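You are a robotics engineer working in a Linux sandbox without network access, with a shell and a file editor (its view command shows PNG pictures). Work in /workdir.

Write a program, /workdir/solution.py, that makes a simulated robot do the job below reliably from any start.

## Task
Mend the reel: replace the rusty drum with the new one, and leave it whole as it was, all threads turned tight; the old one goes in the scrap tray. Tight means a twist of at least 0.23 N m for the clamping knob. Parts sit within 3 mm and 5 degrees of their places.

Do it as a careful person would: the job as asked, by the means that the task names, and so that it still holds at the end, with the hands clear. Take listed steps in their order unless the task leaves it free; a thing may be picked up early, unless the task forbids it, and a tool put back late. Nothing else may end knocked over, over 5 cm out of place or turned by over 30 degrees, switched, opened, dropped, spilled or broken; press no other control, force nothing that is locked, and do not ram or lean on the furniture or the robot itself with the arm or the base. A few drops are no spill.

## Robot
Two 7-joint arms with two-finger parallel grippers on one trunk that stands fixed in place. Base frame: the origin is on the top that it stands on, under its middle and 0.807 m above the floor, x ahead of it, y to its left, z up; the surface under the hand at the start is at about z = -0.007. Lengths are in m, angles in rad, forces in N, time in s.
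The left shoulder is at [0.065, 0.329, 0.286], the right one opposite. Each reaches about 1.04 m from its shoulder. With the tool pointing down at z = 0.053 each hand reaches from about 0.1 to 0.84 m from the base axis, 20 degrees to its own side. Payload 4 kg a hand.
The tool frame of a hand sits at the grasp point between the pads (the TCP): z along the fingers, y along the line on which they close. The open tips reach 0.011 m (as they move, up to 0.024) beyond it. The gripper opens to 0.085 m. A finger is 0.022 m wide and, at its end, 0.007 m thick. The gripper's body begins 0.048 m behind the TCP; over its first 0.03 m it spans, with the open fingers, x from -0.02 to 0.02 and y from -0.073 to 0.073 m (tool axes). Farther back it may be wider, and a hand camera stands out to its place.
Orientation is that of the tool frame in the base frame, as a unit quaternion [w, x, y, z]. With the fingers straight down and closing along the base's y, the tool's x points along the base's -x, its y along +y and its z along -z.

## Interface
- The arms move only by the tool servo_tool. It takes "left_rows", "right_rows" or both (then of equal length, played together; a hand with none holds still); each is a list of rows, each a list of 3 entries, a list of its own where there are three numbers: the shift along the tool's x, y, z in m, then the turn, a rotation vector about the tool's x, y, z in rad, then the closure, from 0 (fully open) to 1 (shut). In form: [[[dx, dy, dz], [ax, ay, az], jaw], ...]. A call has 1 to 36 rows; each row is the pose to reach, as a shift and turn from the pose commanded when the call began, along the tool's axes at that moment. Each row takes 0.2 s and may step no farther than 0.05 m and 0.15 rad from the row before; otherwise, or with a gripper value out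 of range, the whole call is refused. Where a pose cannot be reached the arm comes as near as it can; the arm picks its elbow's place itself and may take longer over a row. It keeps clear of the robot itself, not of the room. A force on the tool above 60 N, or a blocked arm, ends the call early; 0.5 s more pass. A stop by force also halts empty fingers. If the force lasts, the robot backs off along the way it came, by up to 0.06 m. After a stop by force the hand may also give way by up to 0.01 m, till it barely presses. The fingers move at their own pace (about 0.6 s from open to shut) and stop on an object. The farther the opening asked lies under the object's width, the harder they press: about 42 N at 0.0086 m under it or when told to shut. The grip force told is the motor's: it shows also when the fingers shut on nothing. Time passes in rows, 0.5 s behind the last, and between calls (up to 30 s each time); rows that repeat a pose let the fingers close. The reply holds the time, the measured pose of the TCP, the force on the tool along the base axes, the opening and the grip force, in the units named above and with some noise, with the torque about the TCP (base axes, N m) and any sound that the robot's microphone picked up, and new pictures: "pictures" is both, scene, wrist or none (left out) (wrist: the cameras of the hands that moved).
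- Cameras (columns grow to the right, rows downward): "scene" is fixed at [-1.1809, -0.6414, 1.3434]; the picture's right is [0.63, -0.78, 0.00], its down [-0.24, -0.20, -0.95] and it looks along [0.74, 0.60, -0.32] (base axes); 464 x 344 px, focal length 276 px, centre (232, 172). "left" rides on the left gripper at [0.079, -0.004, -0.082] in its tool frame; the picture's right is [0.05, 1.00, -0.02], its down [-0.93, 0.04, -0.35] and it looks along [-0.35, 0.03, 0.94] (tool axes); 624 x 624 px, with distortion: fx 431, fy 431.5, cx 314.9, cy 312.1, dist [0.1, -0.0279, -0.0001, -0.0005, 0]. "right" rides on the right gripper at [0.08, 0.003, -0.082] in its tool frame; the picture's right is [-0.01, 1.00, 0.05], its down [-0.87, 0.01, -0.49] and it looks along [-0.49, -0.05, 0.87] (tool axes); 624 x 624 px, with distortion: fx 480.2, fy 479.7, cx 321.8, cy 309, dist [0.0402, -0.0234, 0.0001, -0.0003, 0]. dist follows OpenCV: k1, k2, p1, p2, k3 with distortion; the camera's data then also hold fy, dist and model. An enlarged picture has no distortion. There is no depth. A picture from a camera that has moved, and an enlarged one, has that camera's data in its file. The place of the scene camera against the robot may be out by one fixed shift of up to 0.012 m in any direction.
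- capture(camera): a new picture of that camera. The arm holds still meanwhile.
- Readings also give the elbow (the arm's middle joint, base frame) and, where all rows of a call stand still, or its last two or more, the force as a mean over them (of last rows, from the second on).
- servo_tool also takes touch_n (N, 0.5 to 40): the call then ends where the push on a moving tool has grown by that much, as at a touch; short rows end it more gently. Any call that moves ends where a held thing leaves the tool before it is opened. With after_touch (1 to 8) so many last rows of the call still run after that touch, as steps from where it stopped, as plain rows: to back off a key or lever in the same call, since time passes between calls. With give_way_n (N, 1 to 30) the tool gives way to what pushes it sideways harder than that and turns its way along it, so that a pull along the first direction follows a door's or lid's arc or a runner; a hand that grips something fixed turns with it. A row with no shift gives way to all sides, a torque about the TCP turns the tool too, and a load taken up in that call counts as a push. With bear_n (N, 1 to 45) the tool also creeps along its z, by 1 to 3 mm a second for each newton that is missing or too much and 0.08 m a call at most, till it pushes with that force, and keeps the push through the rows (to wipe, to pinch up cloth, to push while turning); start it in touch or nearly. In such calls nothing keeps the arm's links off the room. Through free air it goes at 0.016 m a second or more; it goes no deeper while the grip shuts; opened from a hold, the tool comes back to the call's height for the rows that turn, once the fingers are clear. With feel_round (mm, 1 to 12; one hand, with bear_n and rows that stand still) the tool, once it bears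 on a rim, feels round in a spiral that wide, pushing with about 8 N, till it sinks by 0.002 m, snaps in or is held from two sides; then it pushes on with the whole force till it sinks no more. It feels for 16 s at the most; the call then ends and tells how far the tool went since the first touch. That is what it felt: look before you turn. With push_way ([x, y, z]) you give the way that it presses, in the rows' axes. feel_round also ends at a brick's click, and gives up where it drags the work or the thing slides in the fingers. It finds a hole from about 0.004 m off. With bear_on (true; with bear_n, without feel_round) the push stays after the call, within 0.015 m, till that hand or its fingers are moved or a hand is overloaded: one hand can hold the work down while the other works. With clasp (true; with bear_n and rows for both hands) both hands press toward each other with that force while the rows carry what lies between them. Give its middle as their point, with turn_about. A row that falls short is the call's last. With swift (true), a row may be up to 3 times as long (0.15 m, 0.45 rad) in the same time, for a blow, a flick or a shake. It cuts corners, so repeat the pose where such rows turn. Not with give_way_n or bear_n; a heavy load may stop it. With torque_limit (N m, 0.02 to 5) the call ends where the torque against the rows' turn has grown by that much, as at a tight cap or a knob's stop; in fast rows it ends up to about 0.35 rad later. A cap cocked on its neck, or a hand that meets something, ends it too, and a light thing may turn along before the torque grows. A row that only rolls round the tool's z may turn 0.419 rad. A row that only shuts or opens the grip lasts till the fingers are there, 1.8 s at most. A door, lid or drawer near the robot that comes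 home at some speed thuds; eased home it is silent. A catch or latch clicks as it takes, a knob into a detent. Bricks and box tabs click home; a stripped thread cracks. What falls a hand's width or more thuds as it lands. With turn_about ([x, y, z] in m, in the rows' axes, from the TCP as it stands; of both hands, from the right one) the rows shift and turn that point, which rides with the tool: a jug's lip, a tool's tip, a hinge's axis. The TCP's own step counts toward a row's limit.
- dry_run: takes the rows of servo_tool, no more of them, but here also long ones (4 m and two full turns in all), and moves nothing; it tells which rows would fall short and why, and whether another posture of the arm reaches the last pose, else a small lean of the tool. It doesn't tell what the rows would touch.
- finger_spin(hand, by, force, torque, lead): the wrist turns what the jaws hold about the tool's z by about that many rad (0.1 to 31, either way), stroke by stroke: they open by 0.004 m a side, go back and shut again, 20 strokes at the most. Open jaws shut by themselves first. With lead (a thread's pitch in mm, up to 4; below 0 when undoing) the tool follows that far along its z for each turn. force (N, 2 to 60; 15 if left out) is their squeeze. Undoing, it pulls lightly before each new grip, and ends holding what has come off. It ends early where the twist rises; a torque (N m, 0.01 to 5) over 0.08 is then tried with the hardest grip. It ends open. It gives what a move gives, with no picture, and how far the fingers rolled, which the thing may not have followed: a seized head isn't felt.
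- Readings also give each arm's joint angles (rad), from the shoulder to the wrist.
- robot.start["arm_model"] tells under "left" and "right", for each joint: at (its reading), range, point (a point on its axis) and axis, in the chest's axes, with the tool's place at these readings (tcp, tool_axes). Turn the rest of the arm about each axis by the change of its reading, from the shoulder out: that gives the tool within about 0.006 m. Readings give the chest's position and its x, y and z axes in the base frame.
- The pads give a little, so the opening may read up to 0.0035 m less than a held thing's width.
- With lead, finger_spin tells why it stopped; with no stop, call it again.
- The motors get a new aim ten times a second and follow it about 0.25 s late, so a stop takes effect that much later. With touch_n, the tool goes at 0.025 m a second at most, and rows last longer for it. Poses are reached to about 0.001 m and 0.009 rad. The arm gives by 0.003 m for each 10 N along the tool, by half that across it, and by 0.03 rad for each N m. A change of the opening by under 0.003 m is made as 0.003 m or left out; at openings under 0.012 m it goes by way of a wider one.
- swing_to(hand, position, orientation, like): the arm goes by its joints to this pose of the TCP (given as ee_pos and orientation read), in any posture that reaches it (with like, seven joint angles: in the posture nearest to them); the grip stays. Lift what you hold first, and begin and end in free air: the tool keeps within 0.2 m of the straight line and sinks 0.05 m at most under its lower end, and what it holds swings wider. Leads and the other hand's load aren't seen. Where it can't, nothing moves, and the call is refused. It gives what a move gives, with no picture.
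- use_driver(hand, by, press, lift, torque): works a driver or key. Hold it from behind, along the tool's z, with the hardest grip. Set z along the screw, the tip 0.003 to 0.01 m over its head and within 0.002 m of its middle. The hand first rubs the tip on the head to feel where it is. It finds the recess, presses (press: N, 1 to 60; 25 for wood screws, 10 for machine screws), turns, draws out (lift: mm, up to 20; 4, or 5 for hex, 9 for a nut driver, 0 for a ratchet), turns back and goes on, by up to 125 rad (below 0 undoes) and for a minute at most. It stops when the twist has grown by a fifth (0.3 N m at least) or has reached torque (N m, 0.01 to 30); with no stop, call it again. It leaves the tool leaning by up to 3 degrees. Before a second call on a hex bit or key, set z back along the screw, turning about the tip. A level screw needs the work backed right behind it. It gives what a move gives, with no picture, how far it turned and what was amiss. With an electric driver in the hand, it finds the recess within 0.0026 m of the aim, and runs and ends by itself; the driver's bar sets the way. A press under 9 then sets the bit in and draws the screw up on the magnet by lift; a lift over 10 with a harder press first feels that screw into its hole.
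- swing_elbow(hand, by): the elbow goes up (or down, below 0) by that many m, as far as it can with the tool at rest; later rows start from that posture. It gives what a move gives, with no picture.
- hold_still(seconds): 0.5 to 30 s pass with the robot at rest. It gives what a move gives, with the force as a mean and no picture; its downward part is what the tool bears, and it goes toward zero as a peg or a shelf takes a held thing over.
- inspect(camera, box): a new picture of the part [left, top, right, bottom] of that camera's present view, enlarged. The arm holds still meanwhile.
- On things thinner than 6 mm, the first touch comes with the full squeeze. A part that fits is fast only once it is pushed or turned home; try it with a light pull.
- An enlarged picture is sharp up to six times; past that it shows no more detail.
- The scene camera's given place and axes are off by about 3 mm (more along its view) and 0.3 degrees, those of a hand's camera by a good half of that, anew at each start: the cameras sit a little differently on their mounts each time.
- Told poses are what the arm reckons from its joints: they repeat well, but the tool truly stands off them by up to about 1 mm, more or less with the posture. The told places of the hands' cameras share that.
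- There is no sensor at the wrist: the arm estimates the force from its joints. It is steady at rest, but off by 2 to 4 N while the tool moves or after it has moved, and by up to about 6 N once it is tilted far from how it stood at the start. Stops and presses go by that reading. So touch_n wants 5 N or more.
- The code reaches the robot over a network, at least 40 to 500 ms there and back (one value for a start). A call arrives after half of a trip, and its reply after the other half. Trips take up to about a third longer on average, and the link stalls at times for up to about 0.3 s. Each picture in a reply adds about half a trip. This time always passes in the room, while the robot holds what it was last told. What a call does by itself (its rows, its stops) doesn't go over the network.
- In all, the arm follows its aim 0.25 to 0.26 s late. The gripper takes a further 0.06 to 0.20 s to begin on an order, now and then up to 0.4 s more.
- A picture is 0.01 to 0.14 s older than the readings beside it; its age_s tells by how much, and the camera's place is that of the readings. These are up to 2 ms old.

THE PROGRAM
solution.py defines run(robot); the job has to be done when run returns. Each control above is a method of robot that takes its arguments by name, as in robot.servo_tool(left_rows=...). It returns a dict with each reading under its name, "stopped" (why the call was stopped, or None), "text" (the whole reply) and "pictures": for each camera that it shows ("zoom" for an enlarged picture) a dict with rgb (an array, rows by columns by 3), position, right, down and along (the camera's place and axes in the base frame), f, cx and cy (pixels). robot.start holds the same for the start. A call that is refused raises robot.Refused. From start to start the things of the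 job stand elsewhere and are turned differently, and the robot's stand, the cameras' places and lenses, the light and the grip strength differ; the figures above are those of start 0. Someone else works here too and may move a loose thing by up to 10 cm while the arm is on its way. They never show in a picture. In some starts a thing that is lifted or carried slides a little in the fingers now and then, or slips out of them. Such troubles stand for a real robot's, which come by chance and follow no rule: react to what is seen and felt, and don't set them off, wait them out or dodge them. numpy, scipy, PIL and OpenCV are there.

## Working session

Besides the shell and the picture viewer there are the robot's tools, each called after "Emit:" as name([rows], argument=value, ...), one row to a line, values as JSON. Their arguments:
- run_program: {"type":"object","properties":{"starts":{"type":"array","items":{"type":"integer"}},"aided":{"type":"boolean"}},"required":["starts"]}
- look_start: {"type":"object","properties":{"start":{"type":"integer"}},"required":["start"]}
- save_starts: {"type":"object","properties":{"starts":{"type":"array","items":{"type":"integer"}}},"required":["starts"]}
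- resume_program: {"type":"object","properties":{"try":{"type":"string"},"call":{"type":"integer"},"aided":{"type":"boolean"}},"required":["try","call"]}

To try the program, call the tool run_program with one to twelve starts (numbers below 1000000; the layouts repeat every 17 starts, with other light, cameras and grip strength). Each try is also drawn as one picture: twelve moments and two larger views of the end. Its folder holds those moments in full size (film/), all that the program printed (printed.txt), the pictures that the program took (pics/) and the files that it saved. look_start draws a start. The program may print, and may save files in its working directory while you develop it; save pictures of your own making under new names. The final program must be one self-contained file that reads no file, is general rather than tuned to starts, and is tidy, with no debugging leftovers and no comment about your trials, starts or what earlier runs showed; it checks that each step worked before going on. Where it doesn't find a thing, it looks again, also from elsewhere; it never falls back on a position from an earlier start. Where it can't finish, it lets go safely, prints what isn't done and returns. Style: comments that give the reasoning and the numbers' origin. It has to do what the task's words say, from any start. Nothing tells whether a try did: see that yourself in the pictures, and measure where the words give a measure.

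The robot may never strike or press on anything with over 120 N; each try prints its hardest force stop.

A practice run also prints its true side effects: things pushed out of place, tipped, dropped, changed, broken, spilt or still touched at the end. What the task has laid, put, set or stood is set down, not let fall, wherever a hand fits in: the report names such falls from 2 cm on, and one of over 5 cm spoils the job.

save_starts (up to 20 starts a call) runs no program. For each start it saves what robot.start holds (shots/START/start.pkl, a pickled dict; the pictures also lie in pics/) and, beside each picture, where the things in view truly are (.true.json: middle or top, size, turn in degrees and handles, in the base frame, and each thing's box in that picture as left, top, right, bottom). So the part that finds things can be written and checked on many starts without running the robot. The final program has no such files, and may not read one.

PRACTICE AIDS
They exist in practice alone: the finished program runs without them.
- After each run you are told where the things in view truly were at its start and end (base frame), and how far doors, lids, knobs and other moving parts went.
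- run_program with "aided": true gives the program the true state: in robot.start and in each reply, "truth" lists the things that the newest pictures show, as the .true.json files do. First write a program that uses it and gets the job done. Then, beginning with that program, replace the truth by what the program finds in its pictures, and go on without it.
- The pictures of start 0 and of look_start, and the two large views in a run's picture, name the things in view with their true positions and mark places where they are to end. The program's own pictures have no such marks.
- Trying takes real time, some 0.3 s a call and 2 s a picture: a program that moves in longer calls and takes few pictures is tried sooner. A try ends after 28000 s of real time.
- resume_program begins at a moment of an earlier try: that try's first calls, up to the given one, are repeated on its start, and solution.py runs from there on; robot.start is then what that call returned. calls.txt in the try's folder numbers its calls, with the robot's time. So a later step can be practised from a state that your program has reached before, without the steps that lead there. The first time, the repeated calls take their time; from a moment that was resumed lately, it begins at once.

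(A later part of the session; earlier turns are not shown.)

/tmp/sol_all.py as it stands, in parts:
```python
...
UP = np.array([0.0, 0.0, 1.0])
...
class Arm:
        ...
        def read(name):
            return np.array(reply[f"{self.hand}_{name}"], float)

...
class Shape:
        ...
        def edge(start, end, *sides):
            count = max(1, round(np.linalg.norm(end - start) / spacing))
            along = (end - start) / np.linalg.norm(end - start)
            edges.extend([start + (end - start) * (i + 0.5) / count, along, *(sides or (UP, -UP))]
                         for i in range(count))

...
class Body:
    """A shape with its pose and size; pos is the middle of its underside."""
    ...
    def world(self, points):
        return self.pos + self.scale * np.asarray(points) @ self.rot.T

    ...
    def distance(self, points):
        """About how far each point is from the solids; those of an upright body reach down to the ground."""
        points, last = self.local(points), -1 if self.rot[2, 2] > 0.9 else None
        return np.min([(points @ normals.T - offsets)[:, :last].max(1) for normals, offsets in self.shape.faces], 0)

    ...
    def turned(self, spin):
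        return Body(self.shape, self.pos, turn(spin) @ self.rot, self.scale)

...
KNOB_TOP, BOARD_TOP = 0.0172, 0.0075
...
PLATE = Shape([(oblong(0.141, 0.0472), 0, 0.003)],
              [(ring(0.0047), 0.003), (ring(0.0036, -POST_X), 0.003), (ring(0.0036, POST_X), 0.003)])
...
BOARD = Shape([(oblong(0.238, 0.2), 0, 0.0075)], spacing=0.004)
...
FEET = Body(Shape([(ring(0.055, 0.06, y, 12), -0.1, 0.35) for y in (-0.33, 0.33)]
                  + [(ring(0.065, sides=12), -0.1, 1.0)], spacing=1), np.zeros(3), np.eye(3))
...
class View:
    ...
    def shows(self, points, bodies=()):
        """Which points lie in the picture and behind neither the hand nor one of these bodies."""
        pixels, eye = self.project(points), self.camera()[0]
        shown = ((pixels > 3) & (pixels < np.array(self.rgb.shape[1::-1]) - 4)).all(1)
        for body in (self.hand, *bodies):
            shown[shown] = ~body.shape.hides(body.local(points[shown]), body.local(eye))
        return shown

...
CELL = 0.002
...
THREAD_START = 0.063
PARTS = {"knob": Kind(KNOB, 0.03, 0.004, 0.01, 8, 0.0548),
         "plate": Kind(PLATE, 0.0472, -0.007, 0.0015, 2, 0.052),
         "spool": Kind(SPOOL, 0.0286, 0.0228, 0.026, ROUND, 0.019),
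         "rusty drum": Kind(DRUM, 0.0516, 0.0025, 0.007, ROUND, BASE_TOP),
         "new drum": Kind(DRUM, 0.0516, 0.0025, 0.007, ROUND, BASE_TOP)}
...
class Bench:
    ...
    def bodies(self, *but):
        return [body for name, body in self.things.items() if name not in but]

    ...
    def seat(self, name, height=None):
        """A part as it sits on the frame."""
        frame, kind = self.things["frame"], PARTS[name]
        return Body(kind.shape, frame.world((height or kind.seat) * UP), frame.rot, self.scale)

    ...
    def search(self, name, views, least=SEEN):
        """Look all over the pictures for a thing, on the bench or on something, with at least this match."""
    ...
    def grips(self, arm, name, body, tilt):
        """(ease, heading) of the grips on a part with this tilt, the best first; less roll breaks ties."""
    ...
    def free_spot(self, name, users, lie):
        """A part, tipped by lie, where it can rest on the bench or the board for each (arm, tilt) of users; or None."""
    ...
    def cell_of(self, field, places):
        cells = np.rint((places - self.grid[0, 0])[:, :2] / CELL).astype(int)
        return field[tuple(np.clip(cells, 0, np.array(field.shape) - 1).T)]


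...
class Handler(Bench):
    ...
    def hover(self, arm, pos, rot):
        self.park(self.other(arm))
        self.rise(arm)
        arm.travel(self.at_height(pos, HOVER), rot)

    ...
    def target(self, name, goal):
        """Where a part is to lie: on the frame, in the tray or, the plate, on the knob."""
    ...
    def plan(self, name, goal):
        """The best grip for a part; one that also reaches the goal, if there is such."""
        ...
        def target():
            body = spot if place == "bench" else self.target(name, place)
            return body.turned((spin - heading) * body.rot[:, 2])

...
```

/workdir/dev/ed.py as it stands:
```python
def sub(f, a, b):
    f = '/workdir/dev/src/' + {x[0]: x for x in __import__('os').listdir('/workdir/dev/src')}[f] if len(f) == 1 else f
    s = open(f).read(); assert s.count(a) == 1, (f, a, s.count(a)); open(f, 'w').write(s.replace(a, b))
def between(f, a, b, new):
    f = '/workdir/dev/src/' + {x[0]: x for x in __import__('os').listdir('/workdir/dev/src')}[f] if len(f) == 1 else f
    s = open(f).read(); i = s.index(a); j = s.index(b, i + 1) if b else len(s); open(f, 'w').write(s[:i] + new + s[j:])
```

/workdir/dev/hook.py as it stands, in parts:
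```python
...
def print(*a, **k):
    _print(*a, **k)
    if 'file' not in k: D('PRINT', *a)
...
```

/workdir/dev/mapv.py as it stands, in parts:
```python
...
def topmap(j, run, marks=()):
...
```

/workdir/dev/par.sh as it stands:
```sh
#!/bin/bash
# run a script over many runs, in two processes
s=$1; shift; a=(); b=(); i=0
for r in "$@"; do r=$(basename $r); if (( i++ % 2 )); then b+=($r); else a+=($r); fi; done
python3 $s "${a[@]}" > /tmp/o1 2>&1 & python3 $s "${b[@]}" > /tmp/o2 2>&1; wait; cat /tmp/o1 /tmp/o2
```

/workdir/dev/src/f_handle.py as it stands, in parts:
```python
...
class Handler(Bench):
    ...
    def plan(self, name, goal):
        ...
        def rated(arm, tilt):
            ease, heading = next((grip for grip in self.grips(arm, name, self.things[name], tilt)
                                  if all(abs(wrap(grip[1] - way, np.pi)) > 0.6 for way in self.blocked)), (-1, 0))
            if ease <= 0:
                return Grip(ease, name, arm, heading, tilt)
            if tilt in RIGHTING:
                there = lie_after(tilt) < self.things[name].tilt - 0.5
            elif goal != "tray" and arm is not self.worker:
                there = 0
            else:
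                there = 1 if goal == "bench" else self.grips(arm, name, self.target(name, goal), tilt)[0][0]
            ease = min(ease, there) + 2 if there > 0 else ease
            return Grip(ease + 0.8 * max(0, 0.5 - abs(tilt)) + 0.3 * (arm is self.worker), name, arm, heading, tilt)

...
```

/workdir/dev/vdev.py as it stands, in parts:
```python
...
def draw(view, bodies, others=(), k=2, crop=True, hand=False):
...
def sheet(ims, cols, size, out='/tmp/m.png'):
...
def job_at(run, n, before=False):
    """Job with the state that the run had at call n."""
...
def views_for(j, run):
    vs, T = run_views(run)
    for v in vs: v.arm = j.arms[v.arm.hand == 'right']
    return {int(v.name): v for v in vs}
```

```bash
cd /workdir/dev && cat src/a_head.py src/b_arm.py; cat vdev.py
```

```text
"""Replace the rusty spring drum of a strap reel with the new one.

The reel is a frame with an upright axle that carries, from below, the drum, the spool, the side
plate and the clamping knob. The program finds the things by fitting models of their edges to the
hand cameras' pictures. It undoes the knob, lays the parts on the bare bench, sets the rusty drum
in the tray, stacks the new drum and the other parts again and tightens the knob. Each part is
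looked at before it is gripped, in the fingers and after it is let go; one that has been moved or
has slipped is found again and gripped anew, and a knob that has toppled is stood up.

Lengths are in m, angles in rad and forces in N; places are in the robot's base frame.
"""
import collections
import contextlib
import functools
import itertools

import cv2
import numpy as np
from scipy.optimize import differential_evolution
from scipy.spatial import cKDTree
from scipy.spatial.transform import Rotation

UP = np.array([0.0, 0.0, 1.0])
QUARTER, EIGHTH = np.pi / 2, np.pi / 4


class Trouble(Exception):
    """A step did not go as planned; a fresh look and another go may mend it."""


class Slipped(Trouble):
    """The held part has left the fingers."""


class Cramped(Trouble):
    """A part lies where the fingers have no room."""


class Askew(Trouble):
    """The held part has to be laid down and gripped anew."""


def wrap(angle, period=2 * np.pi):
    return (angle + period / 2) % period - period / 2


def bearing(vector):
    return np.arctan2(vector[1], vector[0])


def level(angle):
    """The level unit vector of this bearing."""
    return np.array([np.cos(angle), np.sin(angle), 0.0])


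def turn(vector):
    return Rotation.from_rotvec(vector).as_matrix()


def turn_vector(matrix):
    return Rotation.from_matrix(matrix).as_rotvec()


def turn_between(a, b):
    """The shortest rotation vector that takes unit vector a to unit vector b."""
    axis = np.cross(a, b)
    sine = np.linalg.norm(axis)
    return axis * np.arctan2(sine, a @ b) / max(sine, 1e-12)


def angle_about(axis, a, b):
    return np.arctan2(np.cross(a, b) @ axis, a @ b)


def facing(heading, tilt=0.0):
    """Tool axes: fingers down, camera toward heading, fingers then tipped that way by tilt."""
    return Rotation.from_euler("ZXY", [heading, np.pi, tilt]).as_matrix()


# ---------------------------------------------------------------- the arms

# Link lengths and the shoulder's place, as robot.start["arm_model"] gives them.
UPPER_ARM, FOREARM, HAND = 0.4208, 0.3144, 0.3095
SHOULDER = np.array([0.06, 0.33, 0.2857])
# The elbow's range lets the wrist be 0.244 to 0.735 m from the shoulder; these keep off the ends.
NEAREST, FARTHEST = 0.252, 0.728
# The last joint ends at 3.05 rad, and beyond 2.6 rad the arm makes way with its elbow.
MOST_ROLL = 2.55
# The wrist bends by 2.04 rad at most.
MOST_FLEX = 1.97
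LINK_RADIUS = 0.05
# Along this x a hand passes both arms' feet and the mast, and stays short of the bench's back.
LANE = 0.28
WIDEST = 0.085


def tip_reach(opening):
    """How far the fingertips stand beyond the TCP: they swing on links 57 mm long."""
    return np.sqrt(0.05705 ** 2 - (opening / 2 - 0.0051) ** 2) - 0.0325


def closure(opening):
    return float(np.clip(1 - opening / WIDEST, 0, 1))


def steep(rot):
    """Whether the hand leans by more than 0.6 rad, as no grip on an upright part needs to."""
    return -rot[2, 2] < np.cos(0.6)


def touch_pose(spot, away, lean, roll):
    """The tool's pose with shut fingers on a spot, the hand leaning toward the bearing away."""
    rot = turn(lean * np.cross(UP, level(away))) @ facing(away + roll)
    # It is the lowest corner of the fingertips, 22 by 14 mm together, that touches.
    return spot + rot @ (np.sign(rot[2]) * [0.011, 0.007, tip_reach(0)]), rot


class Arm:
    """One arm. Its moves are reckoned from the measured pose, which trims away what it was off."""

    def __init__(self, robot, hand):
        self.robot, self.hand = robot, hand
        self.side = 1 if hand == "left" else -1
        self.shoulder = SHOULDER * [1, self.side, 1]
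        self.opening, self.wary = WIDEST, False
        self.mount_error, self.bench_tint = np.zeros(6), np.zeros(3)
        self.note(robot.start)

    def note(self, reply):
        def read(name):
            return np.array(reply[f"{self.hand}_{name}"], float)

        self.reply = reply
        self.pos, self.joints = read("ee_pos"), read("joint angles")
        self.rot = Rotation.from_quat(np.roll(read("orientation"), -1)).as_matrix()
        self.width, self.force = float(read("width")), read("force")

    def posture(self, pos, rot, swivel=0.0):
        """Joint angles and the elbow's place for a pose; swivel turns the elbow aside from its highest place."""
        wrist = pos - HAND * rot[:, 2] - self.shoulder
        out = level(bearing(wrist))
        bend = np.arccos(np.clip(
            (wrist @ wrist - UPPER_ARM ** 2 - FOREARM ** 2) / (2 * UPPER_ARM * FOREARM), -1, 1))
        pitch = np.arctan2(wrist @ out, wrist[2]) - np.arctan2(
            FOREARM * np.sin(bend), UPPER_ARM + FOREARM * np.cos(bend))
        aside = turn(swivel * wrist / np.linalg.norm(wrist))
        upper, forearm = (aside @ (np.sin(angle) * out + np.cos(angle) * UP) for angle in (pitch, pitch + bend))
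        across = aside @ np.cross(UP, out)
        out = level(bearing(out) + wrap(bearing(upper) - bearing(out), np.pi))
        hinge = turn_between(forearm, rot[:, 2])
        # The forearm turns by up to 140 degrees to follow a lean; past that the wrist bends backward.
        flex = np.linalg.norm(hinge) + 1e-9
        flex = np.copysign(flex, hinge @ across + 0.77 * flex)
        hinge /= flex
        joints = np.array([-bearing(out), np.arctan2(upper @ out, upper[2]),
                           angle_about(upper, np.cross(UP, out), across), bend, angle_about(forearm, across, hinge),
                           flex, angle_about(rot[:, 2], np.cross(rot[:, 2], hinge), rot[:, 0])])
        joints[::2] *= self.side
        return joints, self.shoulder + UPPER_ARM * upper

    def reach(self, pos, rot, swivel=0.0):
        """How well the arm reaches a pose: under 0 not at all, from 1 on with room to spare."""
        span = np.linalg.norm(pos - HAND * rot[:, 2] - self.shoulder)
        ease = min(span - NEAREST, FARTHEST - span) / 0.025
        if ease < 0:
            return ease
        joints = np.abs(self.posture(pos, rot, swivel)[0])
        return min(ease, (MOST_ROLL - joints[6]) / 0.4, (MOST_FLEX - joints[5]) / 0.15)

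    def cloud(self, pos, rot, opening, swivel=0.0):
        """Points on the hand's edges, and the middles of balls of LINK_RADIUS from there to the shoulder."""
        joints = [pos - 0.19 * rot[:, 2], pos - HAND * rot[:, 2], self.posture(pos, rot, swivel)[1], self.shoulder]
        return (pos + hand_shape(round(opening, 3)).points @ rot.T,
                np.concatenate([np.linspace(a, b, 9) for a, b in zip(joints, joints[1:])]))

    def send(self, rows, pictures="none", **options):
        """Play rows; tell whether the touch or twist asked for has ended them."""
        try:
            self.note(self.robot.servo_tool(**{self.hand + "_rows": rows}, pictures=pictures, **options))
        except self.robot.Refused as refusal:
            raise Trouble(f"a move was refused: {refusal}") from refusal
        stopped = self.reply["stopped"]
        if stopped and "left the tool" in stopped:
            raise Slipped("the part slipped out of the fingers")
        if stopped and (not options or "blocked" in stopped):
            self.wary |= "blocked" in stopped
            raise Trouble(f"the {self.hand} arm was stopped: {stopped}")
        if "out of reach" in self.reply["text"]:
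            raise Trouble(f"the {self.hand} arm fell short of its pose")
        return bool(stopped)

    def row(self, shift=(0, 0, 0), spin=(0, 0, 0)):
        """A row from a shift and a rotation vector in the base's axes."""
        return [(shift @ self.rot).tolist(), (spin @ self.rot).tolist(), closure(self.opening)]

    def follow(self, poses, **options):
        for first in range(0, len(poses), 36):
            rows = [self.row(pos - self.pos, turn_vector(rot @ self.rot.T))
                    for pos, rot in poses[first:first + 36]]
            if self.send(rows, **options):
                return True
        return False

    def line(self, pos, rot=None, step=0.02, twist=0.12, **options):
        """Move straight, by step (m) and twist (rad) a row."""
        shift = pos - self.pos
        spin = np.zeros(3) if rot is None else turn_vector(rot @ self.rot.T)
        count = int(max(np.linalg.norm(shift) / step, np.linalg.norm(spin) / twist)) + 1
        return self.follow([(self.pos + shift * part, turn(spin * part) @ self.rot)
                            for part in np.arange(1, count + 1) / count], **options)

    def settle(self, pos, rot):
        """Go straight to a pose near by and trim away what the arm is off."""
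        for _ in range(3):
            if np.abs((pos - self.pos) / [1, 1, 3]).max() < 0.00025 and np.abs(rot - self.rot).max() < 0.007:
                return
            self.line(pos, rot)

    def route(self, first, last):
        """The poses from one to another, along the lane and never through the end of the wrist's roll."""
        def split(pos, rot):
            wrist = pos - HAND * rot[:, 2]
            lean = turn_between(-UP, rot[:, 2])
            roll = wrap(bearing(turn(-lean) @ rot[:, 0]) - bearing(wrist - self.shoulder))
            return np.array([wrist[0], wrist[1], pos[2], lean[0], lean[1], roll])

        start, end = split(*first), split(*last)
        last_joint = -self.side * self.joints[6]
        start[5] = last_joint + wrap(start[5] - last_joint)
        part = np.linspace(0, 1, 400)
        way = start + np.outer(part, end - start)
        length = abs(end[1] - start[1]) + 0.1 * abs(end[5] - start[5]) * (max(start[0], end[0]) > LANE)
        in_lane = np.minimum(1, np.minimum(part, 1 - part) * length / 0.1)
        leans = Rotation.from_rotvec(way[:, 3:6] * [1, 1, 0])
        # The wrist keeps to the lane as long as the fingers of a leaning hand stay near it.
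        ahead = HAND * leans.apply(-UP)[:, 0]
        way[:, 0] += in_lane * (LANE - ahead + np.clip(ahead, -0.08, 0.12) - way[:, 0])
        out = way[:, :2] - self.shoulder[:2]
        rots = (leans * Rotation.from_rotvec(np.outer(way[:, 5] + bearing(out.T), UP))).as_matrix() @ facing(0)
        places = way[:, :3] + HAND * rots[:, :, 2] * [1, 1, 0]
        # Where the wrist would come too near to its shoulder, it goes over it.
        rise = np.sqrt(np.maximum(0, NEAREST ** 2 - (out ** 2).sum(1)))
        over = self.shoulder[2] + rise + HAND * rots[:, 2, 2]
        places[:, 2] = np.where(rise > 0, np.maximum(places[:, 2], over), places[:, 2])
        swung = Rotation.from_matrix(rots[1:] @ rots[:-1].transpose(0, 2, 1)).magnitude()
        rows = np.cumsum(np.maximum(np.linalg.norm(np.diff(places, axis=0), axis=1) / 0.025, swung / 0.11))
        picked = np.flatnonzero(np.diff(rows.astype(int))) + 1
        return [(places[i], rots[i]) for i in picked] + [last]

    def take_route(self, pos, rot):
        """Follow the route to a pose; where the hand would brush the robot's feet, it turns farther out."""
        def moved_out(place, axes, by):
            out = place + [by, 0, 0]
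            return (out if place[0] < LANE and self.reach(out, axes) > 0 else place), axes

        def room(poses):
            return min(0.008, *(FEET.distance(self.cloud(*pose, self.opening)[0]).min() for pose in poses))

        ends = [(moved_out(self.pos, self.rot, first), moved_out(pos, rot, last))
                for first, last in itertools.product((0, 0.04, 0.08), repeat=2)]
        poses = max(([first, *self.route(first, last)] for first, last in ends), key=room)
        if poses[0][0][0] > self.pos[0]:
            self.line(*poses[0])
        # For a steep lean the forearm has to spin, and rows would swing the elbow out to the shelves instead.
        # So such a route, and any route of an arm that has once been blocked, is gone by the joints, in
        # short legs and 5 cm higher, as these may sag.
        if self.wary or steep(self.rot) or steep(rot):
            for place, axes in poses[2:-1:3]:
                self.swing(place + 0.05 * UP * (self.reach(place + 0.05 * UP, axes) > 0), axes)
            self.swing(*poses[-1])
        else:
            self.follow(poses[1:])
        if poses[-1][0][0] > pos[0]:
            self.line(pos, rot)

    def travel(self, pos, rot):
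        """Go to a pose in free air.

        Rows that carry the hand round its shoulder let the elbow drift out toward the shelves. So a
        folded arm first turns by its joints, and an elbow that has drifted all the same is raised again.
        """
        if self.folded:
            self.swing(*self.folded_toward(pos, rot))
        self.take_route(pos, rot)
        if abs(self.joints[2]) > 0.25:
            self.swing(pos, rot)

    def fold(self):
        """Draw the hand in and up, and turn the arm away to its own side."""
        if not self.folded:
            self.take_route(*self.folded_toward(self.pos, self.rot))
        if np.linalg.norm(self.pos - self.lookout()[0]) > 0.01:
            self.swing(*self.lookout())

    def folded_toward(self, pos, rot):
        outward = self.side * bearing(pos - HAND * rot[:, 2] - self.shoulder)
        return self.lookout(np.clip(outward, -1.15, 1.15))

    @property
    def folded(self):
        return self.pos[2] > 0.29 and self.joints[1] < 0

    def swing(self, pos, rot, swivel=0.0):
        try:
            self.note(self.robot.swing_to(
                hand=self.hand, position=pos.tolist(), like=self.posture(pos, rot, swivel)[0].tolist(),
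                orientation=np.roll(Rotation.from_matrix(rot).as_quat(), 1).tolist()))
        except self.robot.Refused:
            self.follow(self.route((self.pos, self.rot), (pos, rot)))

    def lookout(self, outward=1.15, tilt=0.3):
        """A pose 0.31 m up, swung outward by this angle; at a tilt of 0.3 the camera looks straight down."""
        rot = facing(self.side * outward, tilt)
        return self.shoulder + 0.17 * level(self.side * outward) + 0.32 * UP + HAND * rot[:, 2], rot

    def grip(self, opening):
        self.opening = opening
        self.send([self.row()] * 2)

    def look(self):
        self.send([self.row()], pictures="wrist")
        return View(self)

    def feel(self, pos, step=0.002):
        """Move straight until something is in the way; 8 N is twice the force reading's own wander."""
        return self.line(pos, step=step, touch_n=8) or self.pos[2] - pos[2] > 0.002

    def press(self, force, shift=np.zeros(3), **options):
        """Bear down with this force, and go sideways by shift meanwhile."""
        self.send([self.row(shift * part) for part in np.arange(1, 9) / 8],
                  bear_n=force, push_way=(-UP @ self.rot).tolist(), **options)
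import os; os.environ["OMP_NUM_THREADS"] = os.environ["OPENBLAS_NUM_THREADS"] = "1"
import sys, glob, json, pickle, types
src = ''.join(open(f).read() for f in sorted(glob.glob('/workdir/dev/src/*.py')))
open('/tmp/sol_all.py','w').write(src)
exec(compile(src, '/tmp/sol_all.py', 'exec'))
cv2.setNumThreads(1); np.set_printoptions(precision=4, suppress=True, linewidth=200)
class FakeRobot:
    def __init__(s, start): s.start = start
def old_views(run, names, start=1):
    st = pickle.load(open(f'/workdir/shots/{start}/start.pkl', 'rb')); a = Arm(FakeRobot(st), 'right')
    p0 = st['pictures']['right']; ax0 = np.array([p0[k] for k in ('right', 'down', 'along')]).T
    M = a.rot.T @ ax0; t = a.rot.T @ (np.array(p0['position']) - a.pos); out = []
    for n in names:
        w = 0.085
        if isinstance(n, tuple): n, w = n
        f = glob.glob(f'/workdir/runs/{run}/pics/{n:03d}_*.png')[0]; p = json.load(open(f[:-4] + '.json')); p['rgb'] = cv2.imread(f)[..., ::-1].copy()
        ax = np.array([p[k] for k in ('right', 'down', 'along')]).T
        a.rot = ax @ M.T; a.pos = np.array(p['position']) - a.rot @ t; a.width = w; a.reply = {'pictures': {'right': p}}; v = View(a); v.name = str(n); out.append(v)
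    return out
def run_views(run):
    d = f'/workdir/runs/{run}'; log = pickle.load(open(d + '/log.pkl', 'rb'))
    files = sorted([f for f in glob.glob(d + '/pics/*.png') if not os.path.basename(f).startswith('000')], key=lambda f: int(os.path.basename(f).split('_')[0]))
    rs = [r for r in log if r['pictures']]; files = files[len(files) - len(rs):]
    first = [r for r in log if 'left_ee_pos' in r][0]
    arms = {h: Arm(FakeRobot(first), h) for h in ('left', 'right')}; out = []; T = {}
    for r, f in zip(rs, files):
        h = list(r['pictures'])[0]; assert h in f
        r['pictures'][h]['rgb'] = cv2.imread(f)[..., ::-1].copy(); arms[h].note(r); v = View(arms[h]); v.name = str(r['call'][0]); v.truth = {x['name']: x for x in r.get('truth') or []}; T.update(v.truth); out.append(v)
    return out, T
def draw(view, bodies, others=(), k=2, crop=True, hand=False):
    im = cv2.resize(np.ascontiguousarray(view.picture['rgb'][..., ::-1]), None, fx=k, fy=k, interpolation=cv2.INTER_CUBIC); allp = []
    im = (255 * (im / 255.) ** 0.8).astype(np.uint8)
    for b in bodies:
        pts, nrm, pix, clear = nearest(view, b, [o for o in list(bodies) + list(others) if o is not b], 2)
        if not len(pts): continue
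        q = view.project(b.world(pts)); allp.append(q)
        for p, e, c in zip(q, pix, clear):
            good = c > 0.4 and np.linalg.norm(p - e) < 1.2
            cv2.circle(im, tuple(np.round(((p + 0.5) * k - 0.5) * 16).astype(int)), 16, (0, 255, 0) if good else (0, 0, 255), -1, cv2.LINE_AA, 4)
    if hand:
        for p in view.project(view.hand.world(Shape(view.hand.shape.solids, spacing=0.001).points)): cv2.circle(im, tuple(np.round((p + 0.5) * k).astype(int)), 1, (255, 255, 0), -1)
    if crop and allp:
        q = np.concatenate(allp) * k; lo = np.maximum(q.min(0) - 30, 0).astype(int); hi = (q.max(0) + 30).astype(int); im = im[lo[1]:hi[1], lo[0]:hi[0]]
    im = im.copy(); cv2.putText(im, getattr(view, 'name', ''), (3, 14), 0, 0.55, (0, 255, 255), 1)
    return im
def sheet(ims, cols, size, out='/tmp/m.png'):
    size = (size, size) if np.isscalar(size) else size; cs = []
    for im in ims:
        if im.ndim == 2: im = np.dstack([im] * 3)
        k = min(size[0] / im.shape[1], size[1] / im.shape[0]); im = cv2.resize(im, None, fx=k, fy=k, interpolation=cv2.INTER_AREA if k < 1 else cv2.INTER_LINEAR)
        c = np.zeros((size[1], size[0], 3), np.uint8); c[:im.shape[0], :im.shape[1]] = im[:size[1], :size[0]]; cs.append(c)
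    while len(cs) % cols: cs.append(cs[0] * 0)
    cv2.imwrite(out, np.vstack([np.hstack(cs[i:i + cols]) for i in range(0, len(cs), cols)]))

def nearest(view, b, others, reach):
    pts, nrm, clear, off = view.edges_near(b, others, reach)
    if not len(pts): return pts, nrm, nrm, clear
    best = np.arange(len(pts)), (clear * np.exp(-(off / reach) ** 2)).argmax(1)
    return pts, nrm, view.project(b.world(pts)) + off[best][:, None] * nrm, clear[best]

def job_at(run, n, before=False):
    """Job with the state that the run had at call n."""
    S, taken = pickle.load(open(f'/workdir/runs/{run}/states.pkl', 'rb')); st = [s for s in S if s['n'] <= n]; st = [s for s in st if s['n'] == st[-1]['n']][0 if before else -1]
    j = Job(FakeRobot(pickle.load(open('/workdir/shots/0/start.pkl', 'rb')))); j.top, j.scale, j.taken = st['top'], st['scale'], taken
    steps = Shape([(oblong(0.4, 2, 0.165), 0, 0.137), (oblong(0.4, 2, 0.2), 0, 0.2), (oblong(0.4, 2, 0.24), 0, 0.4)], spacing=1)
    sh = dict(frame=FRAME, tray=TRAY, board=BOARD, riser=steps, **{k: v.shape for k, v in PARTS.items()})
    j.things = {k: Body(sh[k], *v) for k, v in st['before' if before else 'things'].items()}
    for a, m, t in zip(j.arms, st['mount'], st['tint']):
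        a.mount_error, a.bench_tint = m, t; a.pos, a.rot = a.lookout(); a.joints = a.posture(a.pos, a.rot)[0]
        if a.hand == st['worker']: j.worker = a
    j.calibrate = lambda arm: None
    return j
def views_for(j, run):
    vs, T = run_views(run)
    for v in vs: v.arm = j.arms[v.arm.hand == 'right']
    return {int(v.name): v for v in vs}
```

```bash
cd /workdir/dev && sed -n '/def target(self/,/def plan/p;/def put(self/,/def lower/p;/def release/,/def move/p' src_v31/f_handle.py; sed -n '/def free_spot/,/def cell_of/p' src_v31/e_bench.py
```

```text
    def target(self, name, goal):
        """Where a part is to lie: on the frame, in the tray or, the plate, on the knob."""
        base = self.things[goal]
        if goal == "frame":
            return self.seat(name, THREAD_START if name == "knob" else None)
        if goal == "tray":
            return Body(PARTS[name].shape, base.world(0.004 * UP), base.rot, self.scale)
        return Body(PLATE, base.world(KNOB_TOP * UP), base.rot, self.scale)

    def plan(self, name, goal):
    def put(self, goal):
        """Set the held part down at its goal or, if this grip cannot, on the bench; tell whether that will do."""
        _, name, arm, heading, tilt = self.grip
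        ways = [(-1, 0)]
        if goal == "tray" or goal != "bench" and arm is self.worker:
            ways = self.grips(arm, name, self.target(name, goal), tilt)
        place = goal if ways[0][0] > 0 else "bench"
        if place == "bench":
            then = self.worker if goal != "tray" else self.other(arm)
            ease, spot = self.free_spot(name, [(arm, tilt), (then, 0)])
            if ease <= 0:
                raise Trouble(f"there is no room on the bench for the {name}")
            ways = self.grips(arm, name, spot, tilt)
        # The plate and the spool go back the same way round as they came off.
        same = place == "frame" and name in ("plate", "spool")
        spin = heading if same and any(ease > 0 and way == heading for ease, way in ways) else ways[0][1]

        def target():
            body = spot if place == "bench" else self.target(name, place)
            return body.changed(np.r_[0, 0, 0, (spin - heading) * UP, 0])

        pos, rot = self.pose_for(name, target())
        # The plate would hide the knob under it, so the hand first stops to one side.
        aside = max((side * 0.06 * rot[:, 1] * (place == "knob") for side in (1, -1)), key=lambda shift: (
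            arm.reach(self.at_height(pos + shift, HOVER), rot) > 0, -abs(pos[0] + shift[0] - LANE)))
        self.hover(arm, pos + aside, rot)
        for tries in range(4):
            view, seen = self.watch(name)
            short = self.things[name].pos[2] - target().pos[2]
            if -0.006 < short < (SEATED if place == "frame" else 0.005 if seen else 0.02):
                self.release(name, place)
                return place == goal or goal == "knob"
            if tries == (3 if place == "frame" else 1):
                break
            if place in ("frame", "knob") and not (seen and self.things[name].tilt < 0.25):
                raise Askew(f"the {name} no longer sits square in the fingers")
            if place != "bench":
                self.check(place, view)
            pos, rot = self.pose_for(name, target())
            if place != "frame":
                self.lower(arm, pos, rot, short, [0.03])
                continue
            self.lower(arm, pos, rot, short, [self.seat(name, step).pos[2] - target().pos[2] for step in STEPS])
            # A part that has stopped short stands on an edge; a small spiral finds the way past it.
            if arm.pos[2] - pos[2] > SEATED:
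                arm.press(8, feel_round=1.5 + tries)
        if place == "bench":
            self.taken |= np.linalg.norm(self.grid - spot.pos, axis=2) < 0.04
        raise Askew(f"the {name} stopped {1000 * short:.0f} mm over its place")

    def lower(self, arm, pos, rot, height, halts):
    def release(self, name, place):
        """Let go and look: on the frame a part has to sit within the 3 mm and 5 degrees allowed."""
        arm, self.grip = self.grip.arm, None
        arm.grip(self.open_for(name))
        self.rise(arm)
        view = arm.look()
        if place == "frame" and not self.on_axle(name):
            self.check("frame", view)
        self.check(name, view)
        part = self.things[name]
        if place == "frame" and not (self.on_axle(name) and part.tilt < 0.07
                                     and part.pos[2] - self.target(name, place).pos[2] < SEATED + 0.0005):
            raise Trouble(f"the {name} does not sit in its place")

    def move(self, name, goal):
    def free_spot(self, name, users):
        """(ease, body): where a part can stand on the bare bench for each (arm, tilt) of users."""
        cells = (self.grid + self.top * UP).reshape(-1, 3)
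        room = cv2.distanceTransform((~self.taken).astype(np.uint8), cv2.DIST_L2, 5) * CELL
        for body in [Body(FEET, np.zeros(3), np.eye(3)), *self.bodies(name)]:
            room = np.minimum(room, body.shape.distance(body.local(cells)).reshape(room.shape))
        # The knob is to carry the plate, which is hard to pick off a bare top, so it needs the plate's room.
        long = name == "plate" or name == "knob" and self.on_axle("plate") and self.on_axle("rusty drum")
        circles = [(-0.05, 0.034), (0, 0.04), (0.05, 0.034)] if long else [(0, 0.048 if name == "spool" else 0.04)]
        spots = self.grid[::4, ::4].reshape(-1, 3)
        # Best is near the reel, but out of the way of a hand on it, and away from the robot's feet.
        merit = (np.minimum(spots[:, 0] - 0.14, 0) / 0.1
                 - abs(np.linalg.norm(spots - self.things["frame"].pos, axis=1) - 0.15) / 0.6)
        for arm, tilt in users:
            out = np.linalg.norm((spots - arm.shoulder)[:, :2], axis=1)
            inside = np.minimum(out - 0.25, 0.71 - out) + HAND * abs(np.sin(tilt)) / 2
            merit += np.where(inside > 0, np.minimum(inside / 0.06, 0.5), -np.inf)
        yaws = np.radians(np.arange(0, 180, 15)) if long else [0.0]
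        margins = np.array([np.min([self.cell_of(room, spots + along * level(yaw)) - radius
                                    for along, radius in circles], 0) for yaw in yaws])
        merits = np.where(margins > 0.002, merit + np.minimum(margins / 0.025, 1), -np.inf)
        best = (-1, None)
        for _ in range(25):
            way, spot = np.unravel_index(merits.argmax(), merits.shape)
            if merits[way, spot] == -np.inf or best[0] > 0.5:
                break
            merits[:, np.linalg.norm(spots - spots[spot], axis=1) < 0.02] = -np.inf
            body = Body(PARTS[name].shape, self.at_height(spots[spot], 0), turn(yaws[way] * UP), self.scale)
            eases = [self.grips(arm, name, body, tilt)[0][0] for arm, tilt in users]
            if long and name == "knob":
                eases.append(self.grips(users[0][0], "plate", body.changed(np.r_[0.017 * UP, 0, 0, 0, 0]), 0)[0][0])
            if min(eases) > best[0]:
                best = (min(eases), body)
        return best

    def cell_of(self, field, places):
```

```bash
cd /workdir/dev && cat > t_yaw.py <<'E'
from vdev import *
import re
for run in sys.argv[1:]:
    t = open(f'/workdir/runs/{run}/dbg.txt').read()
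    try:
        a = int(re.search(r'\[(\d+) t=\d+\] picked knob', t)[1]); b = int(re.search(r'\[(\d+) t=\d+\] put knob bench', t)[1]); c = re.search(r'\[(\d+) t=\d+\] put plate knob', t)
    except Exception: continue
    j = job_at(run, a); s = j.free_spot('knob', [(j.worker, 0), (j.worker, 0)], 0); k = job_at(run, b)
    T = k.target('plate', 'knob'); e = T.world(PLATE.points)
    print(run, 'spot', s.pos[:2], f'{np.degrees(s.yaw):.0f}', 'knob', k.things['knob'].pos[:2], f"{np.degrees(k.things['knob'].yaw) % 180:.0f}", c and f"plate {np.degrees(job_at(run, int(c[1])).things['plate'].yaw) % 180:.0f}", 'gap', {n: round(1000 * o.distance(e).min()) for n, o in k.things.items() if n not in ('knob', 'plate') and o.distance(e).min() < 0.02})
E
timeout 500 ./par.sh t_yaw.py ../runs/040_* ../runs/031_* | cut -c1-200
```

```text
040_start101 spot [0.332 0.244] 60 knob [0.3327 0.2442] 60 plate 61 gap {}
040_start99 spot [0.388 0.26 ] 90 knob [0.3876 0.2603] 90 plate 90 gap {}
031_start71 spot [0.252 0.196] 60 knob [0.2519 0.1966] 105 plate 105 gap {}
031_start73 spot [ 0.172 -0.068] 105 knob [ 0.1718 -0.0681] 105 plate 105 gap {}
031_start75 spot [0.276 0.116] 0 knob [0.2762 0.117 ] 90 plate 90 gap {'frame': 11, 'board': 10}
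031_start77 spot [0.348 0.068] 90 knob [0.3244 0.0854] 104 plate 104 gap {}
031_start79 spot [ 0.292 -0.164] 0 knob [ 0.2922 -0.1635] 90 plate 88 gap {'frame': 14, 'board': 18}
031_start81 spot [0.34  0.132] 15 knob [0.3405 0.1318] 60 plate 59 gap {'board': 9}
040_start98 spot [0.124 0.076] 90 knob [0.3642 0.1799] 164 None gap {'frame': 13}
031_start70 spot [ 0.348 -0.012] 45 knob [ 0.3239 -0.1159] 105 plate 105 gap {}
031_start72 spot [ 0.348 -0.028] 75 knob [0.3328 0.0833] 75 plate 75 gap {}
031_start74 spot [0.188 0.06 ] 15 knob [0.1876 0.0599] 150 plate 150 gap {'frame': 13}
031_start76 spot [ 0.324 -0.068] 60 knob [ 0.3238 -0.0676] 60 plate 60 gap {}
031_start78 spot [0.284 0.044] 105 knob [ 0.2923 -0.1716] 150 plate 151 gap {}
031_start80 spot [0.356 0.052] 90 knob [0.1644 0.0682] 120 plate 120 gap {'frame': 13}
```

```bash
cd /workdir/dev && rm -rf src_v40 && cp -r src src_v40 && python3 - <<'E'
from ed import *
between('e', '    def free_spot(self', '        # The knob is to carry', '''    def free_room(self, *but):
        """For each cell of the grid, how far it is to the nearest thing or to the board's edge."""
        cells = (self.grid + self.top * UP).reshape(-1, 3)
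        gaps = [body.distance(cells) for body in (FEET, *self.bodies("board", *but))]
        gaps.append(abs(self.things["board"].distance(cells - UP)))
        return np.minimum(cv2.distanceTransform((~self.taken).astype(np.uint8), cv2.DIST_L2, 5) * CELL,
                          np.min(gaps, 0).reshape(self.taken.shape))

    def free_spot(self, name, users, lie):
        """A part, tipped by lie, where it can rest on the bench or the board for each (arm, tilt) of users; or None."""
        frame, board, room = self.things["frame"].pos, self.things["board"], self.free_room(name)
''')
between('f', '    def target(self, name, goal):', '    def plan(self', '''    def target(self, name, goal):
        """Where a part is to lie: on the frame, on the tray's floor or, the plate, on the knob."""
        if goal == "frame":
            return self.seat(name, THREAD_START if name == "knob" else None)
        place = self.things[goal].world((0.004 if goal == "tray" else KNOB_TOP) * UP)
        return Body(PARTS[name].shape, place, np.eye(3), self.scale)

    def grips_at(self, arm, name, goal, tilt):
        """The grips on a part at its goal; on a standing knob the plate may lie any way that it has room."""
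        body = self.target(name, goal)
        if goal != "knob":
            return self.grips(arm, name, body, tilt)
        room, rated = self.free_room(name, goal) * (self.things[goal].tilt < 0.2), []
        for yaw in np.radians(range(0, 180, 15)):
            plate = body.turned(yaw * UP)
            gap = self.cell_of(room, plate.world(PLATE.points)).min() - CELL / 2
            rated += [(min(ease, gap / 0.01), way + yaw) for ease, way in self.grips(arm, name, plate, tilt)]
        return sorted(rated, reverse=True)

''')
sub('f', 'self.grips(arm, name, self.target(name, goal), tilt)[0][0]', 'self.grips_at(arm, name, goal, tilt)[0][0]')
sub('f', 'ways = self.grips(arm, name, self.target(name, goal), tilt)', 'ways = self.grips_at(arm, name, goal, tilt)')
sub('f', '''        self.hover(arm, pos + aside, rot)
        for tries''', '''        self.hover(arm, pos + aside, rot)
        # Fingertips that reach under the part meet the bench before it does.
        overhang = max(0, -PARTS[name].tips) * (place == "bench")
        for tries''')
sub('f', 'else 0.005 if seen else 0.02)', 'else 0.005 + overhang if seen else 0.02)')
E
cat t_real.py; awk 'length > 120 {print FILENAME": "FNR}' src/*.py
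```

```text
from t_rand import *
if __name__ == '__main__':
  for run in sys.argv[1:]:
    S, _ = pickle.load(open(f'/workdir/runs/{run}/states.pkl', 'rb'))
    n = [s['n'] for s in S if s['worker']][0]
    j = job_at(run, n); j.plan_turning = lambda: None; log = []; t0 = time.time(); f = j.things['frame']; o = ''
    try:
        for s in [("knob", "bench"), ("plate", "knob"), ("spool", "bench"), ("rusty drum", "tray"), ("new drum", "frame"), ("spool", "frame"), ("plate", "frame"), ("knob", "frame")]:
            fake_move(j, *s, log)
            if s[1] == 'bench': o += f' {s[0]} {np.round(1000 * (j.things[s[0]].pos - j.top * UP))}'
    except Trouble as e: o += f' FAIL {s} {e}'
    print(run, int(run.split('start')[1]) % 17, np.round(f.pos[:2] * 1000), j.worker.hand, o, *log, f'{time.time() - t0:.0f}s', flush=True)
```

```bash
cd /workdir/dev && sed -n '/def fake_move/,/^def \|^if /p' t_rand.py
```

```text
def fake_move(j, name, goal, log):
    for k in range(5):
        j.appoint_worker(); g = j.plan(name, goal)
        if name == 'knob' and j.on_axle('knob') and not os.environ.get('NOTURN'): j.plan_turning()
        _, name, arm, heading, tilt = g
        j.things[name] = j.things[name].changed(np.r_[0, 0, 0.1, 0, 0, 0, 0])
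        ways = [(-1, 0)]
        if goal == "tray" or goal != "bench" and arm is j.worker: ways = j.grips(arm, name, j.target(name, goal), tilt)
        place = goal if ways[0][0] > 0 else 'bench'
        if place == 'bench':
            then = j.worker if goal != "tray" else j.other(arm)
            spot = j.free_spot(name, [(arm, tilt), (then, 0)], 0) or j.free_spot(name, [(arm, tilt), (j.other(then), 0)], 0); ease = spot is not None
            if ease <= 0: raise Trouble(f"no room on the bench for the {name}")
        else: spot = j.target(name, goal)
        j.things[name] = spot
        if place != goal or tilt or arm is not j.worker: log.append(f'{name}>{place}:{arm.hand[0]}{tilt}')
        if place == goal: return
    raise Trouble(f'loop {name}')
if __name__ == '__main__':
```

```bash
cd /workdir/dev && python3 - <<'E'
from ed import *
sub('t_rand.py', 'ways = j.grips(arm, name, j.target(name, goal), tilt)', "ways = j.grips_at(arm, name, goal, tilt); goal == 'knob' and log.append(f'E{ways[0][0]:.2f}')")
sub('t_rand.py', 'else: spot = j.target(name, goal)', 'else: spot = j.target(name, goal).turned((ways[0][1] - heading) * UP)')
sub('t_rand.py', 'if place == goal: return', "if place == goal or goal == 'knob': return")
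E
timeout 570 ./par.sh t_real.py ../runs/030_* ../runs/031_* ../runs/032_* ../runs/040_* | cut -c1-200
```

```text
030_start51 0 [186.  56.] right  knob [324. 116.   0.] spool [340. -28.   0.] E0.99 new drum>frame:r-0.35 5s
030_start56 5 [318. -40.] right  knob [172. -68.   0.] spool [364.  92.   0.] E1.00 new drum>frame:r-0.2 spool>frame:r-0.2 5s
030_start58 7 [273. 270.] right  knob [388. 172.   0.] spool [244. 116.   0.] E0.93 rusty drum>tray:l-0.35 4s
030_start61 10 [309. 296.] right  knob [284.  44.   8.] spool [ 308. -172.    0.] E1.00 rusty drum>tray:r0.5 4s
030_start64 13 [287. 272.] right  knob [340. 132.   0.] spool [172. 140.   0.] E0.99 rusty drum>tray:l-0.2 spool>frame:r0.2 6s
031_start70 2 [199. -31.] right  knob [340.  20.   0.] spool [ 316. -140.    0.] E1.00 4s
031_start72 4 [202.  10.] right  knob [332.  84.   0.] spool [356. -76.   0.] E1.00 new drum>frame:r-0.35 4s
031_start74 6 [263. -73.] right  knob [188.  60.   0.] spool [348.  44.   0.] E1.00 new drum>frame:r-0.35 4s
031_start76 8 [179. -29.] right  knob [324. -68.   0.] spool [300.  60.   0.] E1.00 new drum>frame:r-0.35 4s
031_start78 10 [310. 293.] right  knob [284.  44.   8.] spool [ 292. -172.    0.] E1.00 rusty drum>tray:r0.5 4s
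031_start80 12 [250. -54.] right  knob [348.  60.   0.] spool [172.  84.   0.] E0.89 new drum>frame:r-0.2 4s
032_start82 14 [231. 351.] right  knob [364. 276.   0.] spool [404. 148.   0.] knob>bench:r0.2 E1.00 plate>knob:r0.2 spool>bench:r0.2 rusty drum>tray:l-0.5 new drum>frame:r0.2 spool>frame:r0.2 plate>f
032_start84 16 [254. 221.] right  knob [364. 228.   0.] spool [268. -60.   8.] E1.00 rusty drum>tray:r0.35 5s
032_start86 1 [218. -54.] right  knob [364. -20.   0.] spool [316.  76.   0.] E1.00 4s
040_start101 16 [193. 189.] right  knob [340. 220.   0.] spool [132. -44.   0.] E1.00 rusty drum>tray:r0.35 4s
040_start99 14 [256. 334.] right  knob [388. 260.   0.] spool [ 372. -116.    0.] E1.00 rusty drum>tray:l-0.35 5s
030_start52 1 [217. -54.] right  knob [364. -84.   0.] spool [308.  76.   0.] E1.00 4s
030_start57 6 [263. -73.] right  knob [180.  52.   0.] spool [348.  44.   0.] E1.00 new drum>frame:r-0.35 4s
030_start59 8 [179. -31.] right  knob [324. -68.   0.] spool [300.  60.   0.] E1.00 new drum>frame:r-0.35 4s
030_start63 12 [250. -54.] right  knob [356.  52.   0.] spool [164.  76.   0.] E0.63 new drum>frame:r-0.2 4s
030_start65 14 [232. 354.] right  knob [372. 268.   0.] spool [404. 124.   0.] knob>bench:r0.2 E1.00 plate>knob:r0.2 spool>bench:r0.2 rusty drum>tray:l-0.5 new drum>frame:r0.35 spool>frame:r0.2 plate>
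031_start71 3 [393. 246.] right  knob [260. 316.   0.] spool [252. 164.   0.] E1.00 rusty drum>tray:l-0.2 5s
031_start73 5 [319. -40.] right  knob [172. -68.   0.] spool [356. 276.   0.] E1.00 new drum>frame:r-0.2 5s
031_start75 7 [273. 270.] right  knob [388. 172.   0.] spool [220. 116.   0.] E0.88 rusty drum>tray:l-0.35 4s
031_start77 9 [249. -44.] right  knob [348.  68.   0.] spool [236. 316.   0.] E0.91 rusty drum>tray:r-0.2 new drum>frame:r-0.35 5s
031_start79 11 [225. -21.] right  knob [ 292. -164.    0.] spool [356.  52.   0.] E1.00 new drum>frame:r-0.5 4s
031_start81 13 [287. 271.] right  knob [340. 132.   0.] spool [172. 140.   0.] E0.99 rusty drum>tray:l-0.2 spool>frame:r0.2 5s
032_start83 15 [202. -38.] right  knob [348.  -4.   0.] spool [ 284. -500.    0.] E0.92 new drum>frame:r-0.35 4s
032_start85 0 [183.  55.] right  knob [332.  36.   0.] spool [332. 180.   0.] E0.62 new drum>frame:r-0.35 4s
032_start88 3 [392. 247.] right  knob [244. 268.   0.] spool [204. 140.   0.] E1.00 rusty drum>tray:l-0.2 5s
040_start98 13 [328. 322.] left  knob [124.  76.   0.] spool [ 196. -340.    0.] E0.55 plate>frame:l-0.2 knob>frame:l-0.2 6s
```

```bash
cd /workdir/dev && cat mapv.py | head -40
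```

```text
exec(open('/workdir/dev/vdev.py').read())
def topmap(j, run, marks=()):
    vs = views_for(j, run); vv = [v for n, v in sorted(vs.items())][:10]
    tot = 0; cnt = 0
    for v in vv:
        pts = (j.grid + j.top * UP).reshape(-1, 3)
        c = v.sample(v.project(pts).reshape(*j.grid.shape[:2], 2)); s = v.shows(pts).reshape(j.grid.shape[:2])
        tot = tot + c * s[..., None]; cnt = cnt + s
    im = np.clip(tot / np.maximum(cnt, 1)[..., None], 0, 255).astype(np.uint8)[..., ::-1].copy()
    im[j.taken] = (0.6 * im[j.taken] + [0, 0, 90]).astype(np.uint8)
    im = cv2.resize(im, None, fx=2, fy=2)
    def px(p): return tuple(np.round((p[:2] - j.grid[0, 0, :2])[::-1] / CELL * 2).astype(int).tolist())
    for k, b in list(j.things.items()) + [('f', FEET)]:
        for p in b.world(Shape(b.shape.solids, spacing=0.003).points): cv2.circle(im, px(p), 1, (0, 255, 0), -1)
    for p, col in marks: cv2.circle(im, px(p), 3, col, -1)
    return im[::-1, ::-1].copy()
```

```bash
cd /workdir/dev && python3 - <<'E'
exec(open('mapv.py').read())
ims = []
for run, m in (('032_start83', [(348, -4), (284, -500)]), ('031_start77', [(348, 68), (236, 316)]), ('031_start78', [(284, 44), (292, -172)])):
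    j = job_at(run, 50); ims.append(topmap(j, run, [(np.array(p) / 1000, (255, 0, 0)) for p in m]))
sheet(ims, 1, (1100, 390))
E
```

```text
(no output)
```

View /tmp/m.png

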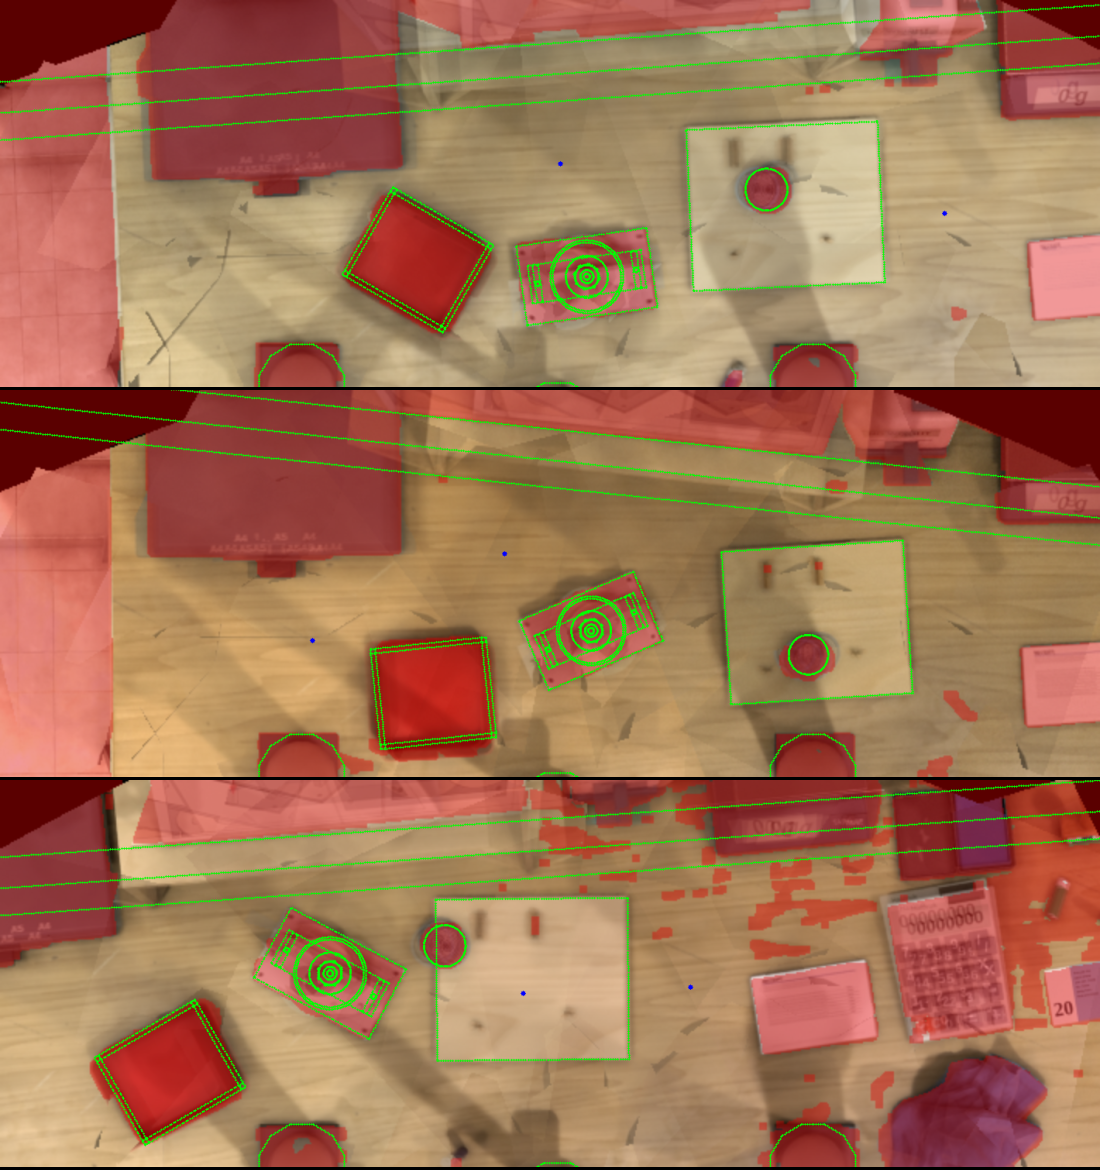

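```bash
cd /workdir/dev && python3 - <<'E'
exec(open('vdev.py').read())
import re
ims = []
for run in ('031_start78', '031_start77', '032_start83'):
    j = job_at(run, 50); vs = views_for(j, run); t = open(f'/workdir/runs/{run}/dbg.txt').read()
    n = int(re.findall(r'\[(\d+) t=\d+\]   fit new drum', t)[0]); ims.append(vs[n].picture['rgb'][..., ::-1])
    b = j.things['board']; v = max(list(vs.values())[:10], key=lambda v: v.shows(b.world(BOARD.points)).mean()); ims.append(draw(v, [b]))
sheet(ims[::2] + ims[1::2], 3, 480)
E
```

```text
Traceback (most recent call last):
  File "<stdin>", line 6, in <module>
IndexError: list index out of range
```

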